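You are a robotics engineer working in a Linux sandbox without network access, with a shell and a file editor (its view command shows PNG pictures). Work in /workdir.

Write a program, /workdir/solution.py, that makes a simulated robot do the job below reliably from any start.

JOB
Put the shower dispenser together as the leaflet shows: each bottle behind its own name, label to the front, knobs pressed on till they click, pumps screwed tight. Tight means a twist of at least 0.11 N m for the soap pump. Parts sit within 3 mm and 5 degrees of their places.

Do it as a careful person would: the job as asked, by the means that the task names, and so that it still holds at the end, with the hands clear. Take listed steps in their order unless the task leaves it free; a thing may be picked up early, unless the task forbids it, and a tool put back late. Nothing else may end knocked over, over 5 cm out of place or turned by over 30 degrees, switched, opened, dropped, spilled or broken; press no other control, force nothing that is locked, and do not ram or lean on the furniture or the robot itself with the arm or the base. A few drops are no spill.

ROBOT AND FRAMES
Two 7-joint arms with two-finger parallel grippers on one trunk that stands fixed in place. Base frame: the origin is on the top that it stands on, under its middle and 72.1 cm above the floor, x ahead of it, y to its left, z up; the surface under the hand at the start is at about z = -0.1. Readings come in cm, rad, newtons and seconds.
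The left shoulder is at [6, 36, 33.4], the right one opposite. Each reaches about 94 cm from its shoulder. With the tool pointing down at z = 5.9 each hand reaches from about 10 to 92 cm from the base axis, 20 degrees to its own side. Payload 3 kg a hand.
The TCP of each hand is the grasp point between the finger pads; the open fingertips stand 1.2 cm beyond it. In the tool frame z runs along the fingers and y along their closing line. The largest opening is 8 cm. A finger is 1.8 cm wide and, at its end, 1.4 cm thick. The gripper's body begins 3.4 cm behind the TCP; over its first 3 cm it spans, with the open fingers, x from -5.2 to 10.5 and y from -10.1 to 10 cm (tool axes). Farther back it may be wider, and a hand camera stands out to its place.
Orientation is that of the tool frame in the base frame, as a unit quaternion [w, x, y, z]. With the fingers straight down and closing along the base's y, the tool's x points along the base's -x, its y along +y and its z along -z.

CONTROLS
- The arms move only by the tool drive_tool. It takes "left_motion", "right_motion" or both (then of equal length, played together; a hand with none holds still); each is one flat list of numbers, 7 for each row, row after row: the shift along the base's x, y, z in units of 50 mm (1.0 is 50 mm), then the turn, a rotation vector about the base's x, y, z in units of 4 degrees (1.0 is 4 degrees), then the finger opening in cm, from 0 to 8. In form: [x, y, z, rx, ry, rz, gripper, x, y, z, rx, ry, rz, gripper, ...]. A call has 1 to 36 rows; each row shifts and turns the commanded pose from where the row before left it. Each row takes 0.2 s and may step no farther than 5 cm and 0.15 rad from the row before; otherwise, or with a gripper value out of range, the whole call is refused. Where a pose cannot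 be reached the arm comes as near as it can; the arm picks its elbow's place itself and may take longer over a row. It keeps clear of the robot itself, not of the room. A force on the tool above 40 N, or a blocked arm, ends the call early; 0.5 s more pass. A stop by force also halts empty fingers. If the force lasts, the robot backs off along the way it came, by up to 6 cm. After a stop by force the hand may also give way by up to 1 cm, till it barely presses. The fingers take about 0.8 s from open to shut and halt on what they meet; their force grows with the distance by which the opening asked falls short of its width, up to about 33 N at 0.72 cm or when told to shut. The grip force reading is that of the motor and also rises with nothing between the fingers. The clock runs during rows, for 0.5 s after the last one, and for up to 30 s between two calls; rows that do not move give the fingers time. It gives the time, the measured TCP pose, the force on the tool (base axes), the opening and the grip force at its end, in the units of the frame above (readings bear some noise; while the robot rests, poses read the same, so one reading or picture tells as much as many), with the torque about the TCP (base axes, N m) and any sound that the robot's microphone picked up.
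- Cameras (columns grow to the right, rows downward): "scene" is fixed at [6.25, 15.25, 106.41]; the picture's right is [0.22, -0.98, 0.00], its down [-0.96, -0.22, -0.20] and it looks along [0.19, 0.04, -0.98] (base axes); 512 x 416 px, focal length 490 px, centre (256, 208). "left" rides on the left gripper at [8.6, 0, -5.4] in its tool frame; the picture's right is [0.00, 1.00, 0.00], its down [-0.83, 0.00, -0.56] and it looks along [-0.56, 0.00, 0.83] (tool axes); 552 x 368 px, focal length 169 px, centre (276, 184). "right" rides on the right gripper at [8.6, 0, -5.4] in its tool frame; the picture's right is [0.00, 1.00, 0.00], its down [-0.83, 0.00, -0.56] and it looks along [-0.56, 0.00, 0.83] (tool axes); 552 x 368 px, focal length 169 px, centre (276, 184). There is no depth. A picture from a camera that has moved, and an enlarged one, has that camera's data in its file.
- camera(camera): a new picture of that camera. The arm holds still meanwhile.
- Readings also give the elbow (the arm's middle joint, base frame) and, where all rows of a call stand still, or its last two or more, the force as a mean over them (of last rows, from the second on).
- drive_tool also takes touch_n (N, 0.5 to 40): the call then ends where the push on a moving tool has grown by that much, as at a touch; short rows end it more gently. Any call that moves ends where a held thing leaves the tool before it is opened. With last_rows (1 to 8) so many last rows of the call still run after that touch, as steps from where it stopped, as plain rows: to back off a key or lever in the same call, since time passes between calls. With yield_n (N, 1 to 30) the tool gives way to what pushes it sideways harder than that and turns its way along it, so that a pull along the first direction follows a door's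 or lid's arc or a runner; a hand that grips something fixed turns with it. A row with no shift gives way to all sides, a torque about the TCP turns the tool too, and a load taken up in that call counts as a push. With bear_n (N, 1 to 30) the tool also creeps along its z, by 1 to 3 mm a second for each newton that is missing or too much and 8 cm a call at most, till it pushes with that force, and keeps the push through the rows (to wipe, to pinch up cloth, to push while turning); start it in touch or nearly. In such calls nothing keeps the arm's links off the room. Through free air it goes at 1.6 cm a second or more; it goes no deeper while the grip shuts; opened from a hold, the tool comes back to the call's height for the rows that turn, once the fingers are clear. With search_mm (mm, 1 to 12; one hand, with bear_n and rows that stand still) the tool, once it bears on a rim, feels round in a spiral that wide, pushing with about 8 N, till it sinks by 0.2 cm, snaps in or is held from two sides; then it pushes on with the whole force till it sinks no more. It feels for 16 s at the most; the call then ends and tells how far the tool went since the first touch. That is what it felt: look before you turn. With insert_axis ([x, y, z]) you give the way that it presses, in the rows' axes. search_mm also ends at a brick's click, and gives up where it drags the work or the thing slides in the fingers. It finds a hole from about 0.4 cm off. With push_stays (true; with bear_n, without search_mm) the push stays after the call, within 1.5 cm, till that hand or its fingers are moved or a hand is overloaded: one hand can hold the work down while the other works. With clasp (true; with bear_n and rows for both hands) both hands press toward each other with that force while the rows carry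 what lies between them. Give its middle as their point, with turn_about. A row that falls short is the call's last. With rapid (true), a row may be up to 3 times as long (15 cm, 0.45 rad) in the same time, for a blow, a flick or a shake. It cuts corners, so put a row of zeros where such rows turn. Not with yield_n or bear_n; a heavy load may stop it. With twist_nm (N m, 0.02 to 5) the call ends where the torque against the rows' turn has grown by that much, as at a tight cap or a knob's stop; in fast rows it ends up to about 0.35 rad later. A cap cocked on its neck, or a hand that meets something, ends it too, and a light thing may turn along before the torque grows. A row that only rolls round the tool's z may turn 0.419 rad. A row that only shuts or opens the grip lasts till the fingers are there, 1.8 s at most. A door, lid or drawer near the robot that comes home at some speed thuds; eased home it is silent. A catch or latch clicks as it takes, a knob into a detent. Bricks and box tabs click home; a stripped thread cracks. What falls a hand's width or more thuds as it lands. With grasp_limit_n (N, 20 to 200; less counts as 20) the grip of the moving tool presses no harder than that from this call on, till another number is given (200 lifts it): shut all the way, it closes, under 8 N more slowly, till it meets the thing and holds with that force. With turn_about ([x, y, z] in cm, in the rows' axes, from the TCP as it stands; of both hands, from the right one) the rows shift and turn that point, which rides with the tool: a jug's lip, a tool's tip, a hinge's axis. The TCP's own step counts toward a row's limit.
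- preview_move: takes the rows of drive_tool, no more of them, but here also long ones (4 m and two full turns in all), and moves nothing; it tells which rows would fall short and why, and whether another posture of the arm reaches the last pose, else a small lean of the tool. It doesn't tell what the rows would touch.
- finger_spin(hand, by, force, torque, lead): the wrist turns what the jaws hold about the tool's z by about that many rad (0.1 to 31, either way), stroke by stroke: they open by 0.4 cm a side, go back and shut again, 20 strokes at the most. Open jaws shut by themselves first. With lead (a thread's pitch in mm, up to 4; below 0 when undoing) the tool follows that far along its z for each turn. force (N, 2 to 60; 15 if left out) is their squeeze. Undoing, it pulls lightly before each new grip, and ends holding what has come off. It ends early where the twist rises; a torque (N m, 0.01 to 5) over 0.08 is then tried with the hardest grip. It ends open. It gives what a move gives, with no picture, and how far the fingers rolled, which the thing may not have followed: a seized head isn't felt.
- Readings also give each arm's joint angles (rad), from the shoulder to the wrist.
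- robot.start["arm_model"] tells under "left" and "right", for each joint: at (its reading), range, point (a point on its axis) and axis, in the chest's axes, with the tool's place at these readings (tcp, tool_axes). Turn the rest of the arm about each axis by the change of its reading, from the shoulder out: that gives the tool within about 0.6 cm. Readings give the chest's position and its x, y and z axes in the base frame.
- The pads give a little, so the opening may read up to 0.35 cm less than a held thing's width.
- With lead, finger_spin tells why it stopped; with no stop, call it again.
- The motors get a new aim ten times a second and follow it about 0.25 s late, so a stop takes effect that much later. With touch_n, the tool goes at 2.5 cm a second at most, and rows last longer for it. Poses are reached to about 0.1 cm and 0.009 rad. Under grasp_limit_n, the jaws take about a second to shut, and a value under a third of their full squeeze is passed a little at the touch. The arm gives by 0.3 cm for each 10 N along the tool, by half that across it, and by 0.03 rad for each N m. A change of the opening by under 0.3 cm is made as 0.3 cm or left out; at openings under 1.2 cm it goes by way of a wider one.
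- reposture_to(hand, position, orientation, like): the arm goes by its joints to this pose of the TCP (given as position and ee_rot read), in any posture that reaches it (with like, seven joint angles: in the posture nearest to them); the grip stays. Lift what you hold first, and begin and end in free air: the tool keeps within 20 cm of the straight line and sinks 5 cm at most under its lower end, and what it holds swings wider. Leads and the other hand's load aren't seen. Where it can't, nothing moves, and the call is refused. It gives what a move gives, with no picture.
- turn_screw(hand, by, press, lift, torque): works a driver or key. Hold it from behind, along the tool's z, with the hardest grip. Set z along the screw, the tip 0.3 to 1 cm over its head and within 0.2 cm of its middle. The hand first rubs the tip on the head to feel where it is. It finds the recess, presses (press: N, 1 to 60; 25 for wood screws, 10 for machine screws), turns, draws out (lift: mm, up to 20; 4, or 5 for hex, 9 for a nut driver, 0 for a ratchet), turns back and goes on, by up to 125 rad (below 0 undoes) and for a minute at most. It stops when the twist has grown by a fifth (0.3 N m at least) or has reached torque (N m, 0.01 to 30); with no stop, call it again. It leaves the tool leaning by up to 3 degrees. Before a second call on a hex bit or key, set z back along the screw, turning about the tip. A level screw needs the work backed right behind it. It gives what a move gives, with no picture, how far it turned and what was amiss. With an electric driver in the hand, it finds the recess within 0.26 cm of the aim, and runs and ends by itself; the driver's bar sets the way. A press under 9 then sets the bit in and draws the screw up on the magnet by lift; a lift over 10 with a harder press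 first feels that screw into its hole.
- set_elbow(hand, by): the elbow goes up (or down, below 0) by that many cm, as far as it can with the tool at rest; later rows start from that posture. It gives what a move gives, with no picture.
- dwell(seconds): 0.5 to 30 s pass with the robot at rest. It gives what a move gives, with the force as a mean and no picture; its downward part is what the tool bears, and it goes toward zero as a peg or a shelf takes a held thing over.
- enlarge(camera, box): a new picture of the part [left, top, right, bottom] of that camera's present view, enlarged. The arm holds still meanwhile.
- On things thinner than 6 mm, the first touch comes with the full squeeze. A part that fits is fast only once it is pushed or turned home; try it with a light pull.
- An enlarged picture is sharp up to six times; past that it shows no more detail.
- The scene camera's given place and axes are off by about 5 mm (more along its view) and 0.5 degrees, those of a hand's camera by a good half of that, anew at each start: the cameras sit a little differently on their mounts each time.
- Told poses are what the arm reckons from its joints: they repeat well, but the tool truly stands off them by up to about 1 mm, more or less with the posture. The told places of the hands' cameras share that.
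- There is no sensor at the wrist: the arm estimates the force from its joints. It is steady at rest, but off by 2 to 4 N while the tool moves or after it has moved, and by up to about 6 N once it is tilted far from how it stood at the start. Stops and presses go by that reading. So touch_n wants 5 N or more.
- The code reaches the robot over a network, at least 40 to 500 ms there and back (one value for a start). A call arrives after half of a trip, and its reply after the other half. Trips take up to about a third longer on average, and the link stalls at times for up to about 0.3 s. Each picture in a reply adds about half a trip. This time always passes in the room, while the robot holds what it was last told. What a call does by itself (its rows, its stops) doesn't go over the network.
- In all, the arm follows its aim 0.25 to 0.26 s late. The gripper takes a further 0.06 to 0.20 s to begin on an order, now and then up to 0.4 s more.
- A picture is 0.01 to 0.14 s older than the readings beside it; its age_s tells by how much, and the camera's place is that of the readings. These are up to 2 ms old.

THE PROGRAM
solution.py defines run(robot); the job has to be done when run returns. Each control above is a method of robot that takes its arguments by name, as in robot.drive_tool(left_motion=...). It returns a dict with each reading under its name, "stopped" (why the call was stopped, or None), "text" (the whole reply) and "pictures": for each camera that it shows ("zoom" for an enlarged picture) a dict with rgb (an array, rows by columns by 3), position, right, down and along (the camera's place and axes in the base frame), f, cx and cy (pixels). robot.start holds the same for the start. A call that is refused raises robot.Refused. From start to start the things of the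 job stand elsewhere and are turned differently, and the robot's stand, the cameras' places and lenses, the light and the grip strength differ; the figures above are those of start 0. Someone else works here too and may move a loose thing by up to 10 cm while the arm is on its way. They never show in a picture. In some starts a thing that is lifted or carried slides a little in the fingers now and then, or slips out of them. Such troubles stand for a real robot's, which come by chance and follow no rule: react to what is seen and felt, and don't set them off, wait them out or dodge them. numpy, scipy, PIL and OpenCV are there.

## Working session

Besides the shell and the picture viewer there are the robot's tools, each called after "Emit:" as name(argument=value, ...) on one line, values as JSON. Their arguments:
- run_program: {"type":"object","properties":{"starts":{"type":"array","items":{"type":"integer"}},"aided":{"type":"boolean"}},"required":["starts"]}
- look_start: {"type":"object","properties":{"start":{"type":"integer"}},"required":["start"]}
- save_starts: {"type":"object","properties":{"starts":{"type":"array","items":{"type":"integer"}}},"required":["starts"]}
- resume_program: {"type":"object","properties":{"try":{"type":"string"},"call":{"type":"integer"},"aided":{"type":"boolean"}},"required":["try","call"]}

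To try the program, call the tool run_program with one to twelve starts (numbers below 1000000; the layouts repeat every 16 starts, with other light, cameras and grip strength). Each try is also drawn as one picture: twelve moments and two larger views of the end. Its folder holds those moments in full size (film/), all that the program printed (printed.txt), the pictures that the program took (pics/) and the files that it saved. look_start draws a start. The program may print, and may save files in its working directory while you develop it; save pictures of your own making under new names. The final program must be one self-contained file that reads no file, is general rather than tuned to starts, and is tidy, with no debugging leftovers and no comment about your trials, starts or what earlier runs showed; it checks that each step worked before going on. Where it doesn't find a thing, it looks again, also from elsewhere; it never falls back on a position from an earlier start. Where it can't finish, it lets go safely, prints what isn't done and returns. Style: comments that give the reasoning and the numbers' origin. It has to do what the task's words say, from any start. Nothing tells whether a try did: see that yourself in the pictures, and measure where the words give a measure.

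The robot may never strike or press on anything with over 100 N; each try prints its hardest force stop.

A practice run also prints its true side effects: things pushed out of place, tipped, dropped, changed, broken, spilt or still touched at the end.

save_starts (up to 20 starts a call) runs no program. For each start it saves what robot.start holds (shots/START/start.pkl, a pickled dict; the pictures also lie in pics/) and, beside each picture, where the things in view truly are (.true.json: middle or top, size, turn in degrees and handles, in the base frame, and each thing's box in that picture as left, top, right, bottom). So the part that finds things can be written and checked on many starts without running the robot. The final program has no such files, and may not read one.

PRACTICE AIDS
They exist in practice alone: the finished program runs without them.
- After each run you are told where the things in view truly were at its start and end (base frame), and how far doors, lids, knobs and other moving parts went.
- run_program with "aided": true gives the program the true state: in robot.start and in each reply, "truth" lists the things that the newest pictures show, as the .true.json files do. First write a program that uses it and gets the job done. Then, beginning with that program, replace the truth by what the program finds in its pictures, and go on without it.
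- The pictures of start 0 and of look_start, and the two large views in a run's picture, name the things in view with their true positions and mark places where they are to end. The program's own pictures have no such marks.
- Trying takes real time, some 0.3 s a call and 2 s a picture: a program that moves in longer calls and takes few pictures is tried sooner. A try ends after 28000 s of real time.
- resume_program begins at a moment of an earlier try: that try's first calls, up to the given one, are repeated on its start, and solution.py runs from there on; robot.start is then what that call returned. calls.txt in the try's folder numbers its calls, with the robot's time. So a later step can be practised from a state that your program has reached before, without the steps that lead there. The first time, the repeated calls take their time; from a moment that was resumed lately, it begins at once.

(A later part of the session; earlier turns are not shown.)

```bash
cd /workdir && ls && ls src dev && wc -l src/*.py
```

```text
__pycache__
dev
pics
runs
shots
solution.py
src
start0
tmp
dev:
armov.py
armov2.py
ba.py
base.py
build.sh
chk.sh
cmp.py
col.py
dims.py
ed.py
exb.py
exv.py
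fake.py
final_v1.py
hook.py
kck.py
kfall.py
kin.py
knobs.py
kpick.py
kslide.py
leafb.py
lib.py
maps.py
meas.py
mont.py
par.sh
plan.py
r0.py
r1.py
r2.py
r3.py
r4.py
r5.py
r6.py
r7.py
r8.py
room.py
slips.sh
t.py
t1.py
t10.py
t11.py
t12.py
t13.py
t14.py
t15.py
t16.py
t17.py
t2.py
t3.py
t4.py
t5.py
t6.py
t8.py
t9.py
tab.py
tr.sh
why.py

src:
10_basics.py
20_parts.py
30_edges.py
40_arm.py
45_room.py
50_find.py
55_kit.py
60_body.py
62_route.py
70_eyes.py
75_survey.py
78_handle.py
79_fit.py
80_job.py
   167 src/10_basics.py
    72 src/20_parts.py
   160 src/30_edges.py
    96 src/40_arm.py
   119 src/45_room.py
   295 src/50_find.py
   251 src/55_kit.py
   415 src/60_body.py
   112 src/62_route.py
   219 src/70_eyes.py
   393 src/75_survey.py
   322 src/78_handle.py
   219 src/79_fit.py
   164 src/80_job.py
  3004 total
```

```bash
cd /workdir && cat src/10_basics.py src/20_parts.py
```

```text
"""Put the shower dispenser together: drip dish, three bottles, locking bar, two knobs, three pumps.

The hand cameras are first calibrated on their own fingers and on the caddy. Each part is then found by its colour,
measured by fitting its shape to the picture's edges, gripped, measured again in the fingers, let down into its seat
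until it touches, and looked at once more. A step that fails raises Trouble; the job then looks for whatever has been
moved or has fallen, and tries again.

Lengths are in cm, angles in rad and forces in N. The file reads from the tools up: poses and shapes, pictures, arm
kinematics, finding, moving, handling, fitting, and last the job itself.
"""

import contextlib
import copy
import itertools

import cv2
import numpy as np
from scipy import ndimage
from scipy.sparse.csgraph import dijkstra
from scipy.spatial import ConvexHull
from scipy.spatial.transform import Rotation

# ---------------------------------------------------------------------------
# Poses: 4 x 4 matrices, in cm
# ---------------------------------------------------------------------------

HANDS = ("left", "right")
UP = np.array([0.0, 0.0, 1.0])
rad = np.radians


def turn(vector):
    return cv2.Rodrigues(np.asarray(vector, float))[0]


def turn_vector(matrix):
    return Rotation.from_matrix(matrix).as_rotvec()


def frame(place=(0, 0, 0), axes=np.eye(3)):
    pose = np.eye(4)
    pose[:3, :3], pose[:3, 3] = axes, place
    return pose


def shift(x=0.0, y=0.0, z=0.0):
    return frame((x, y, z))


def spin(x=0.0, y=0.0, z=0.0):
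    return frame(axes=turn((x, y, z)))


def nudge(six):
    return frame(six[:3], turn(six[3:]))


def inverse(pose):
    return frame(-pose[:3, :3].T @ pose[:3, 3], pose[:3, :3].T)


def apply(pose, points):
    return np.asarray(points, float) @ pose[:3, :3].T + pose[:3, 3]


def unit(vector):
    return vector / np.maximum(np.linalg.norm(vector, axis=-1, keepdims=True), 1e-9)


def wrap(angle, period=2 * np.pi):
    return (angle + period / 2) % period - period / 2


def heading(pose):
    return np.arctan2(pose[1, 0], pose[0, 0])


def tilt(pose):
    return np.arccos(np.clip(pose[2, 2], -1, 1))


def apart(one, other):
    return np.linalg.norm(one[:3, 3] - other[:3, 3])


def angle_between(one, other):
    return np.linalg.norm(turn_vector(one[:3, :3] @ other[:3, :3].T))


# ---------------------------------------------------------------------------
# Shapes: unions of convex solids, each given by its corners
# ---------------------------------------------------------------------------

def box(x0, x1, y0, y1, z0, z1):
    return np.array(list(itertools.product((x0, x1), (y0, y1), (z0, z1))), float)


def lathe(profile, x=0.0, y=0.0, sides=28):
    """A round solid, from (radius, height) pairs."""
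    angles = np.arange(sides) * 2 * np.pi / sides
    return np.array([(x + r * np.cos(a), y + r * np.sin(a), z) for r, z in profile for a in angles])


def rounded(half_x, half_y, radius, profile):
    """A block with round corners, from (inset, height) pairs."""
    points = []
    for quarter, (sx, sy) in enumerate(((1, 1), (-1, 1), (-1, -1), (1, -1))):
        for a in (quarter + np.linspace(0, 1, 4)) * np.pi / 2:
            points += [(sx * (half_x - radius) + (radius - inset) * np.cos(a),
                        sy * (half_y - radius) + (radius - inset) * np.sin(a), z) for inset, z in profile]
    return np.array(points)


class Shape:
    """Knows which of its edges show from a given place, and what it hides."""

    def __init__(self, solids, spacing=0.4):
        self.solids = solids
        self.corners = np.vstack(solids)
        self.middle = (self.corners.min(0) + self.corners.max(0)) / 2
        self.radius = np.linalg.norm(self.corners - self.middle, axis=1).max()
        pivot = (solids[0].min(0) + solids[0].max(0)) / 2
        self.turned_over = frame(pivot) @ spin(x=np.pi) @ frame(-pivot)     # this leaves its main solid in place
        self.planes, ends, shares, faces, weights = [], [], [], [], []
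        first = 0
        for solid in solids:
            hull = ConvexHull(solid)
            self.planes.append(np.unique(hull.equations.round(5), axis=0).astype(np.float32))
            for i, (triangle, beside) in enumerate(zip(hull.simplices, hull.neighbors)):
                for k, j in enumerate(beside):
                    normals = hull.equations[[i, j], :3]
                    if j < i or normals[0] @ normals[1] > 0.99999:
                        continue
                    a, b = np.delete(triangle, k)
                    length = np.linalg.norm(solid[a] - solid[b])
                    count = max(1, round(length / spacing))
                    ends += [(first + a, first + b)] * count
                    shares += list((np.arange(count) + 0.5) / count)
                    faces += [normals] * count
                    weights += [length / count / spacing] * count
            first += len(solid)
        self.ends, self.shares = np.array(ends), np.array(shares)[:, None]
        a, b = self.corners[self.ends.T]
        self.points, self.tangents = a + (b - a) * self.shares, unit(b - a)
        self.faces, self.weights = np.array(faces), np.array(weights)
        self.sharp = np.sum(self.faces[:, 0] * self.faces[:, 1], 1) < 0.5

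    def hides(self, eye, points, skin=0.012):
        """Which sight lines from the eye to the points pass through the shape, deeper than skin."""
        hidden = np.zeros(len(points), bool)
        rays = (points - eye).astype(np.float32)
        for planes in self.planes:
            outside = (planes[:, :3] @ eye + planes[:, 3] + skin).astype(np.float32)
            rate = rays @ planes[:, :3].T + np.float32(1e-9)
            crossing = -outside / rate
            enter = np.where(rate < 0, crossing, 0).max(1, initial=0)
            leave = np.where(rate > 0, crossing, 1).min(1, initial=1)
            hidden |= enter < leave
        return hidden

    def edges_from(self, eye):
        """Indices of the edge points on an outline or on a sharp crease."""
        facing = np.einsum("nkj,nj->nk", self.faces, eye - self.points) > 0
        shown = np.flatnonzero((facing[:, 0] != facing[:, 1]) | (facing.all(1) & self.sharp))
        return shown[~self.hides(eye, self.points[shown])]


# ---------------------------------------------------------------------------
# The parts. Sizes (cm) are measured from calibrated close-up pictures.
# A part's origin is under its middle, x runs along it and -y is its front.
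# ---------------------------------------------------------------------------

FLOOR = 0.8                 # of the caddy's pockets
ROW_Y = 2.25                # the line of pockets and posts
PITCH = 6.8                 # from pocket to pocket
POST_X = 10.8
SHOULDER = 9.8              # of the seated bottles: the bar lies on it
BAR_THICK = 0.8
BAR_REST = 0.9              # height of the wooden rest that the bar comes on
BOTTLE_HIGH = 11.9
KNOB_HIGH = 2.0
FINGERTIP = 1.2             # beyond the grasp point
DISH_Y = -2.85
RIB_PITCH = 1.58            # of the ribs in the dish
RACK_HIGH = 9.4             # the pumps' collars stand on the rack's top
PUMP_TOP = 4.5              # above the collar's lower rim, which is the pump's origin
TUBE = 8.8                  # below it
THREAD_TOP = 11.5           # height of the collar's rim in the caddy where the thread takes it
LEAD = 0.3                  # of the thread, per turn
THREAD = 4 * np.pi          # it is two turns long, so the nozzle ends as it was set on

CADDY = Shape([
    box(-12, 12, -5.55, 5.55, 0, 0.55),
    box(-9.8, 9.8, -0.77, -0.43, 0.3, 4.1),
    box(-9.8, 9.8, 4.95, 5.25, 0.3, 4.75),
    box(-9.7, 9.7, -5.15, -4.95, 0.3, 1.0),
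    *[solid for s in (1, -1) for solid in (
        box(s * 2.7, s * 4.1, -0.5, 5.0, 0.3, 3.45),
        box(s * 9.5, s * 9.79, -0.5, 5.0, 0.3, 3.45),
        box(s * 9.5, s * 9.69, -5.0, -0.6, 0.3, 1.0),
        lathe([(0.6, 0.3), (0.6, 9.7)], s * POST_X, ROW_Y, 20),
        lathe([(0.4, 9), (0.4, 11.65), (0.26, 11.95)], s * POST_X, ROW_Y, 20))]], 0.5)
# Openings are drawn as thin lids, which gives their rims as edges.
DISH = Shape([rounded(9.4, 2.0, 0.5, [(0.2, 0), (0, 0.4), (0, 1.4), (0.1, 1.5)]),
              rounded(9.08, 1.68, 0.2, [(0, 1.45), (0, 1.501)])])
BOTTLE = Shape([rounded(2.6, 2.6, 0.5, [(0.49, 0), (0.25, 0.07), (0.07, 0.25), (0, 0.5),
                                        (0, 8.5), (0.07, 8.75), (0.25, 8.93), (0.49, 9)]),
                lathe([(1.2, 8.5), (1.2, 11.8), (1.1, BOTTLE_HIGH)]),
                lathe([(0.89, 11.85), (0.89, BOTTLE_HIGH + 0.001)])], 0.25)
BAR = Shape([box(-12, 12, -2, 2, 0, BAR_THICK),
             *[lathe([(r, 0.75), (r, BAR_THICK + 0.001)], x)
               for x, r in ((-POST_X, 0.46), (-PITCH, 1.29), (0, 1.29), (PITCH, 1.29), (POST_X, 0.46))]])
KNOB = Shape([lathe([(0.95, 0), (0.95, 1.55), (0.8, 1.83), (0.4, KNOB_HIGH)]),
              lathe([(0.42, -0.001), (0.42, 0.05)])], 0.12)
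PUMP = Shape([lathe([(1.6, 0), (1.6, 1.8), (1.42, 2.1)]),
              lathe([(0.44, 1), (0.44, 3.6)]),
              lathe([(1.15, 3.3), (1.15, 4.4), (1.06, PUMP_TOP)]),
              box(-0.39, 0.39, -3.58, -0.5, 3.75, 4.3),
              lathe([(0.25, -TUBE), (0.25, 1)], sides=12),
              lathe([(0.48, -1.8), (0.48, 1)], sides=12)], 0.2)
NOZZLE = Shape(PUMP.solids[3:4], 0.2)
RACK_HOLES = [(x, 0, RACK_HIGH) for x in (-7, 0, 7)]
RACK = Shape([box(-10.5, 10.5, -2.1, 2.1, 8.5, RACK_HIGH),
              box(-10.49, -9.5, -2.09, 2.09, 0, 9), box(9.5, 10.49, -2.09, 2.09, 0, 9),
              *[lathe([(0.58, z - 0.05), (0.58, z + 0.001)], x) for x, _, z in RACK_HOLES]], 0.4)
LEAFLET_LEAN = shift(0, -9.65, 0.15) @ spin(x=rad(-30))
LEAFLET = Shape([apply(LEAFLET_LEAN, box(-21, 21, 0, 0.2, 0, 30.4))], 1.5)
LEAFLET_BERTH = Shape([box(-23, 23, -0.8, 2, 0, 32)], 30)      # it is only seen from afar, so it gets more room

# One finger, from its pad's face (y = 0) outward, in tool axes: dark pad, metal tip, shank.
FINGER = Shape([np.array([(s * x, y, z) for s in (1, -1) for x, y, z in corners]) for corners in (
    ((0.88, 0, -0.54), (1.09, 0.83, -0.71), (0.88, 0, 0.8), (0.7, 0, 1.11), (0.4, 0, 1.21),
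     (1.09, 0.83, 0.74), (0.85, 0.83, 1.0)),
    ((1.08, 0.8, -0.7), (1.08, 1.29, -0.7), (1.08, 0.8, 0.74), (1.08, 1.29, 0.64), (0.85, 1.25, 0.95)),
    ((1.07, 0.69, -0.72), (1.07, 1.43, -0.72), (1.07, 1.85, -2.6), (1.07, 2.6, -2.6),
     (1.07, 1.85, -3.7), (1.07, 2.6, -3.7)))], 0.08)
PALM = Shape([box(-2.2, 2.2, -30, 30, -9, -3.55)], 9)
```

```bash
cd /workdir && cat src/78_handle.py
```

```text
# ---------------------------------------------------------------------------
# Taking parts and setting them down
# ---------------------------------------------------------------------------

class Handling:
    GAPE = 1.4          # how much wider than a part the fingers open to take it
    LOOSE = 0.7         # ... and to let it go
    HOME = 0.25         # a part that stops higher than this above its seat isn't in (3 mm are allowed)
    ELBOW_ROOM = 20.0   # round a fallen part: half the hand's width, and as much for its lean
    TOUCH = 7.0         # N; the force estimate is off by up to 4 N in motion

    def __init__(self, survey):
        self.survey, self.kit, self.eyes = survey, survey.kit, survey.eyes
        self.body, self.room = survey.body, survey.room
        self.tried = []     # (hand, posture) of the ways tried with the present part
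        self.uses = 0       # how often it has been offered to its seat since it was gripped
        self.misses = 0     # how often the fingers have failed to get hold of something

    def clear_of(self, part, pose, tool):
        """How far the hand has to go straight up to be off the part, or the part out of what it stands in."""
        fingers = apply(pose, part.shape.corners)[:, 2].max() - tool[2, 3] + 1.9
        caddy = self.kit.caddy.pose
        if min(apart(pose, caddy @ seat) for seat in part.seats) < 4:
            return max(fingers, part.entry + 0.6)
        if part.shape is PUMP and tilt(pose) < 0.5:
            return TUBE + 0.8
        return fingers

    def dips(self, hand, part, poses, holds, spare):
        """Body.dips for each pose of the part and hold on it. Equal tool poses are planned once."""
        goals = np.array(poses) @ np.array(holds)
        keys = np.round(goals[:, :3].reshape(len(goals), -1), 2) + 0.0
        _, first, back = np.unique(keys, axis=0, return_index=True, return_inverse=True)
        heights = [self.clear_of(part, poses[k % len(poses)], goals[k]) for k in first]
        openings = np.array([part.span_at(holds[k % len(holds)]) + spare for k in first])
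        costs, joints = self.body.dips(hand, goals[first], heights, openings, self.body.surroundings(part))
        return costs[back.ravel()], joints[back.ravel()]

    def picks(self, part, cornered=False):
        """(cost, hand, hold, postures) of each way to take the part, the cheapest first."""
        found, holds = [], part.makeshift_holds(self.body.random) if part.wedged else part.present_holds(cornered)
        for hand in HANDS * bool(holds):
            costs, joints = self.dips(hand, part, [part.pose], [hold for _, hold in holds], self.GAPE)
            found += [(cost + extra, hand, hold, postures)
                      for (extra, hold), cost, postures in zip(holds, costs, joints) if np.isfinite(cost)]
        if not (cornered or part.wedged) and sum(pick[0] < 3 for pick in found) < 5:
            return self.picks(part, True)
        return sorted(found, key=lambda pick: pick[0])

    def costs(self, hand, part, holds, poses, spare):
        """A table of what it costs to have the part in each of these holds (rows) at each of these poses."""
        costs = self.dips(hand, part, list(poses) * len(holds), [hold for hold in holds for _ in poses], spare)[0]
        return costs.reshape(len(holds), -1)

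    def ways(self, part, picks, targets, onward=0.0):
        """Those picks with which the part can go to one of the targets, at their whole cost, the cheapest first."""
        found = []
        for hand in HANDS:
            own = [pick for pick in picks if pick[1] == hand]
            if own and len(targets):
                ends = (self.costs(hand, part, [pick[2] for pick in own], targets, self.LOOSE) + onward).min(1)
                found += [(pick[0] + end, *pick[1:]) for pick, end in zip(own, ends) if np.isfinite(end)]
        return sorted(found, key=lambda way: way[0])

    def relays(self, part, picks):
        """Like ways, to a spot on the table."""
        best = [pick for hand in HANDS for pick in [pick for pick in picks if pick[1] == hand][:16]]
        return picks and self.ways(part, best, *self.stations(part, *picks[0][1:3]))

    def free_spots(self, part, hands, rest=np.eye(4)):
        """Poses with room all round, well within these hands' reach. A pump stands only in the rack."""
        room, body, kit = self.room, self.body, self.kit
        yaws = np.array([spin(z=heading(kit.caddy.pose) + yaw) for yaw in ALL_ROUND]) @ rest
        if part.shape is PUMP and tilt(rest) < 0.5:
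            others = [pump.pose for pump in kit.pumps if pump is not part and pump.pose is not None]
            return np.vstack([frame(hole) @ yaws for hole in apply(kit.rack.pose, RACK_HOLES)
                              if all(apart(frame(hole), pose) > 2 for pose in others)])
        spots = room.spots(4.0, 14.0)
        poses = np.array([frame(spot) @ yaws for spot in spots])
        blocks = Blocks(room.placed([part]) + [(BAR, room.bar_rest)] + body.fixed)
        balls = carried(poses.reshape(-1, 4, 4), load_balls(part.shape, np.eye(4)))
        gaps = blocks.gap(*balls, 8.0).reshape(len(spots), -1)
        unease = sum(np.maximum(np.abs(np.linalg.norm((spots - body.arms[hand].shoulder)[:, :2], axis=1) - 51) - 12, 0)
                     for hand in hands) - 2 * gaps.max(1)
        # The camera's boom is in the way of spots close to it or behind it.
        unease += np.maximum(10 - spots[:, 0], 0) + 2 * np.maximum(26 - np.hypot(*spots[:, :2].T), 0)
        for other in kit.parts:
            if other.fallen and other is not part and other.pose is not None:
                unease += 3 * np.maximum(self.ELBOW_ROOM + 3 - np.linalg.norm(spots - other.middle, axis=1), 0)
        chosen = []
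        for k in np.argsort(unease):
            if len(chosen) < 5 and gaps[k].max() > 2 and np.all(np.linalg.norm(spots[chosen] - spots[k], axis=1) > 9):
                chosen.append(k)
        return poses[chosen][gaps[chosen] > 2]

    def stations(self, part, hand, hold):
        """Poses in which this hand might leave the part, and what it would cost to get it from each to its seat."""
        extras, holds = (np.array(column) for column in zip(*part.holds))
        seats = [self.kit.caddy.pose @ seat for seat in self.kit.free_seats(part)]
        poses, costs = [], []
        for taker in HANDS if part.is_firm(hold) or not part.fallen else ():
            spots = self.free_spots(part, {hand, taker})
            if len(spots):
                onward = extras + self.costs(taker, part, holds, seats, self.LOOSE).min(1)
                best = np.argsort(onward)[:3]
                poses += list(spots)
                # A spot with no known way on is still better than none.
                totals = onward[best, None] + self.costs(taker, part, holds[best], spots, self.GAPE)
                costs += list(totals.min(0, initial=20))
        if part.fallen:
            least = min(costs, default=0)
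            for extra, rest in part.stopovers(hold):
                # Where the fingertips stand out beyond the part, it is let go that much higher.
                spots = self.free_spots(part, HANDS, shift(z=max(0, FINGERTIP - (rest @ hold)[2, 3])) @ rest)
                poses += list(spots)
                # The more stopovers it has had, the less is to be hoped from another.
                costs += [least + extra * (1 + part.layovers)] * len(spots)
        return poses, np.array(costs)

    def best_first(self, ways):
        """(way, whether to search thoroughly for a route to it): up to eight ways, then the best three again.

        Each one tried counts against those like it, so that retries differ."""
        def repeats(hand, posture):
            return sum(hand == used and np.abs(posture - joints).max() < 0.4 for used, joints in self.tried)

        ways, given = list(ways), []
        for _ in range(min(8, len(ways))):
            way = ways.pop(np.argmin([cost + 0.7 * repeats(hand, postures[0]) for cost, hand, _, postures in ways]))
            self.tried.append((way[1], way[3][0]))
            given.append(way)
            yield way, False
        yield from ((way, True) for way in given[:3])

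    def way_in(self, hand, part, pose, hold, joints, spare):
        """Postures from travelling height down to the hold on the part, or None."""
        body = self.body
        balls = np.vstack([HAND_BALLS, finger_balls(part.span_at(hold) + spare)])
        way = body.way_out(hand, joints[1], [(balls, self.room.blocks([part], [(part.shape, pose)])),
                                             (load_balls(part.shape, inverse(hold)), body.surroundings(part))])
        return way and [*way[::-1], joints[0]]

    def come_near(self, hand, way, thorough):
        """Travel to the start of a way in. Its tool poses from there, or None if the robot won't go it."""
        if way is None:
            return None
        rolled = [way[-1] + angle * (np.arange(7) == 6) for angle in ALL_ROUND[::3]]
        passed = [joints for leg in zip(way, way[1:]) for joints in np.linspace(*leg, 3)]
        try:
            self.body.travel(hand, way[0], passed + rolled, thorough)
        except NoWay as reason:
            print('   no way', reason) #DEV
            return None
        poses = list(self.body.arms[hand].tool_pose(way))
        return poses[1:] if self.body.can_glide(hand, poses[1:] + poses[-2::-1]) else None

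    def approach(self, part, ways):
        """Bring open fingers over the part, in the first of these ways that the robot can go: (hand, hold)."""
        body = self.body
        for (_, hand, hold, joints), thorough in self.best_first(ways):
            print('take', part.name, hand, round(_, 2), P(hold), joints[0]) #DEV
            poses = self.come_near(hand, self.way_in(hand, part, part.pose, hold, joints, self.GAPE), thorough)
            if poses:
                break
        else:
            raise NoWay(f"the {part.name} is out of reach")
        body.set_opening(hand, part.span_at(hold) + self.GAPE)
        view = self.eyes.wide(hand)
        if part.seat is None:
            self.survey.confirm(part, view, roughly=True)
        for gone in self.survey.review(view):
            raise Trouble(f"the {gone.name} is not where it was")
        body.descend(hand, poses[:-1])
        print('   legs', len(poses), 'drift', body.joints(hand) - joints[1]) #DEV
        return hand, hold

    def grip(self, hand, part, hold):
        """Go down to the hold from straight above it, and shut the fingers."""
        body, goal = self.body, part.pose @ hold
        body.glide_exactly(hand, shift(z=body.tool(hand)[2, 3] - goal[2, 3]) @ goal, 0.08)
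        body.step_to(hand, goal, speed=2.5, touch_n=self.TOUCH)
        if apart(body.tool(hand), goal) > 0.25:
            raise Trouble(f"the fingers met something on their way round the {part.name}")
        grip = inverse(body.tool(hand)) @ part.pose
        # At full speed the jaws would hit the dish's thin rim with a jolt.
        body.set_opening(hand, 0, wait=3, grasp_limit_n=30.0 if part.shape is DISH else 200.0)
        print('   width', body.opening(hand)) #DEV
        if not 0.6 * part.width_at(hold) < body.opening(hand) < part.span_at(hold) + 0.3:
            raise Trouble(f"the fingers did not close on the {part.name}")
        body.load[hand], self.uses = (part, grip), 0

    def take(self, part, ways):
        """Grip and lift the part. Returns the hand."""
        planned = part.pose
        hand, hold = self.approach(part, ways)
        self.survey.confirm(part, self.eyes.close(hand, part.corners(), 2.0))
        if angle_between(part.pose, planned) > 0.7:
            raise Trouble(f"the label of the {part.name} is on another side than it seemed")
        try:
            self.grip(hand, part, hold)
        except Trouble:
            # It may not lie as it seemed, all the more if that isn't its usual way.
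            self.misses += 1
            if part.askew or self.misses % 2 == 0:
                part.lose()
            raise
        self.body.rise(hand)
        self.measure_grip(hand)
        return hand

    def measure_grip(self, hand):
        """See how the part really sits in the fingers. The pads leave it little play but along their faces."""
        body, eyes, (part, grip) = self.body, self.eyes, self.body.load[hand]
        if not part.is_firm(inverse(grip)):
            return
        body.settle()
        tool = body.tool(hand)
        part.pose = tool @ grip
        view = eyes.close(hand, part.corners(), 1.0)
        spread = (0.3, 0.05, 0.1, 0.02, 0.05, 0.05 if part.period else 0)
        # A wide search may lock on to edges behind the part, so one that expects no shift competes with it.
        pose, support = max((eyes.measure(part, part.pose, [view], *search, axes=tool) for search in
                             ((spread, (0.6, 0.2, 0, 0)), ((0.06, 0.05, 0.05, 0.01, 0.015, spread[5]), (0.15, 0, 0)))),
                            key=lambda entry: entry[1])
        if support < 0.68:
            # Under the usual 0.7 to 0.85: it may have slid or swung between the pads.
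            wide = eyes.wide(hand)
            slid = [tool @ shift(x, 0, z) @ spin(y=angle) @ grip for x in np.arange(-1.2, 1.3, 0.6)
                    for z in np.arange(-0.5, 1.6, 0.5) for angle in np.sinh(np.linspace(-3, 3, 15)) / 8]
            found = [(likeness(wide, part, trial, wide.robot)[0], trial) for trial in slid]
            for _, trial in sorted(found, key=lambda entry: -entry[0])[:6]:
                trial = eyes.measure(part, trial, [wide], (0.5, 0.05, 0.5, 0.02, 0.2, spread[5]), (0.6, 0.2), tool)[0]
                trial, better = eyes.measure(part, trial, [view], spread, (0.2, 0, 0), tool)
                if better > support + 0.05:
                    pose, support = trial, better
        if angle_between(pose, part.pose) > 0.04:
            # A fit is drawn toward its first guess, so a large turn takes a second one.
            pose = eyes.measure(part, pose, [view], spread, (0.2, 0, 0), tool)[0]
        part.pose, body.load[hand] = pose, (part, inverse(tool) @ pose)
        d = body.load[hand][1] @ inverse(grip); print('   grip', d[:3, 3], np.degrees(turn_vector(d[:3, :3])), round(support, 2)) #DEV
        show(view, [(part.shape, part.pose)], 'grip') #DEV
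        change = body.load[hand][1] @ inverse(grip)
        if apart(change, np.eye(4)) > 0.5 or angle_between(change, np.eye(4)) > 0.15:
            raise Trouble(f"the {part.name} has slid in the fingers, so its way is planned anew")

    def bring(self, hand, targets, onward=0.0):
        """Carry the load to just over the handiest of these poses; returns its index."""
        part, grip = self.body.load[hand]
        if not len(targets):
            raise NoWay(f"there is no free place for the {part.name}")
        raised = [shift(z=0.2) @ target for target in targets]
        costs, joints = self.dips(hand, part, raised, [inverse(grip)], self.LOOSE)
        costs += onward
        ways = [(costs[k], hand, k, joints[k]) for k in np.flatnonzero(np.isfinite(costs))]
        for (_, _, k, _), thorough in self.best_first(ways):
            way = self.way_in(hand, part, raised[k], inverse(grip), joints[k], self.LOOSE)
            poses = self.come_near(hand, way, thorough)
            if poses:
                self.body.descend(hand, poses[:-1])
                print('   legs', len(poses), 'drift', self.body.joints(hand) - joints[k, 1], joints[k, 1]) #DEV
                return k
        raise NoWay(f"the {part.name} cannot be brought to its place as it is held")

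    def hold_at(self, hand, pose):
        self.body.glide_exactly(hand, pose @ inverse(self.body.load[hand][1]))

    def lower(self, hand, pose, beyond=0.5, force=TOUCH, speed=1.5):
        """Let the load down toward a pose until it meets something. Returns how far above it that is."""
        part = self.body.load[hand][0]
        self.body.step(hand, UP * (pose[2, 3] - part.pose[2, 3] - beyond), speed=speed, touch_n=force)
        print('   lowered', P(inverse(pose) @ part.pose), self.body.force(hand), bool(self.body.readings["stopped"])) #DEV
        return part.pose[2, 3] - pose[2, 3]

    def lower_into(self, hand, pose, height, asides, speed=1.5):
        """Let the load down into an opening. Where it bears on a rim, lift it off and try a little to the side."""
        for aside in [(0, 0, 0), *asides]:
            goal = frame(aside) @ pose
            self.hold_at(hand, shift(z=height) @ goal)
            stop = self.lower(hand, goal, speed=speed)
            if stop < self.HOME:
                return
            print('   BESIDE') #DEV
            height = stop + 0.4
            self.body.step(hand, 0.4 * UP, speed=2.0)
        raise Trouble(f"the {self.body.load[hand][0].name} did not go down into its place")

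    def set_down(self, hand):
        """Leave the load on the table or in the rack, to take it anew from there."""
        (part, grip), rack = self.body.load[hand], self.kit.rack
        spots, onward = self.stations(part, hand, inverse(grip))
        try:
            spot = spots[self.bring(hand, spots, onward)]
        except NoWay:
            part.fallen = True      # it may have swung so far in the fingers that they cannot stand it up
            raise
        print('   station', P(spot)) #DEV
        in_rack = part.shape is PUMP and tilt(spot) < 0.5
        if in_rack:
            view = self.eyes.close(hand, rack.corners(), 1.0)
            seen = self.eyes.measure(rack, rack.pose, [view], (0.3, 0.3, 0, 0, 0, 0.01), (0.4, 0.15, 0))[0]
            print('   rack', P(inverse(rack.pose) @ seen)); show(view, [(RACK, seen)], 'rack') #DEV
            spot, rack.pose = seen @ inverse(rack.pose) @ spot, seen
        self.measure_grip(hand)
        if in_rack:
            # The hand's camera hardly tells whether the tube leans toward it, so the tip may be off that way.
            across = unit(np.cross(UP, self.body.tool(hand)[:3, 1]))
            self.lower_into(hand, shift(z=TUBE - 1) @ spot, 2.0, np.outer((0.4, -0.4, 0.8, -0.8), across))
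            self.body.gets_to(hand, shift(z=2.0) @ spot @ inverse(self.body.load[hand][1]), touch_n=self.TOUCH)
        else:
            self.hold_at(hand, shift(z=2.0) @ spot)
        exact = tilt(spot) < 0.1 and not in_rack and part.is_firm(inverse(grip))
        if self.lower(hand, spot, speed=2.0) > (0.4 if exact else TUBE / 2 if in_rack else 2.0):
            raise Trouble(f"something is under the {part.name}")
        self.body.release(hand, self.GAPE)
        part.pose = spot
        part.askew = part.fallen = part.wedged = False
        self.body.rise(hand)
        part.layovers = part.layovers + 1 if tilt(spot) > 0.1 else 0
        if part.layovers:
            part.lose()
```

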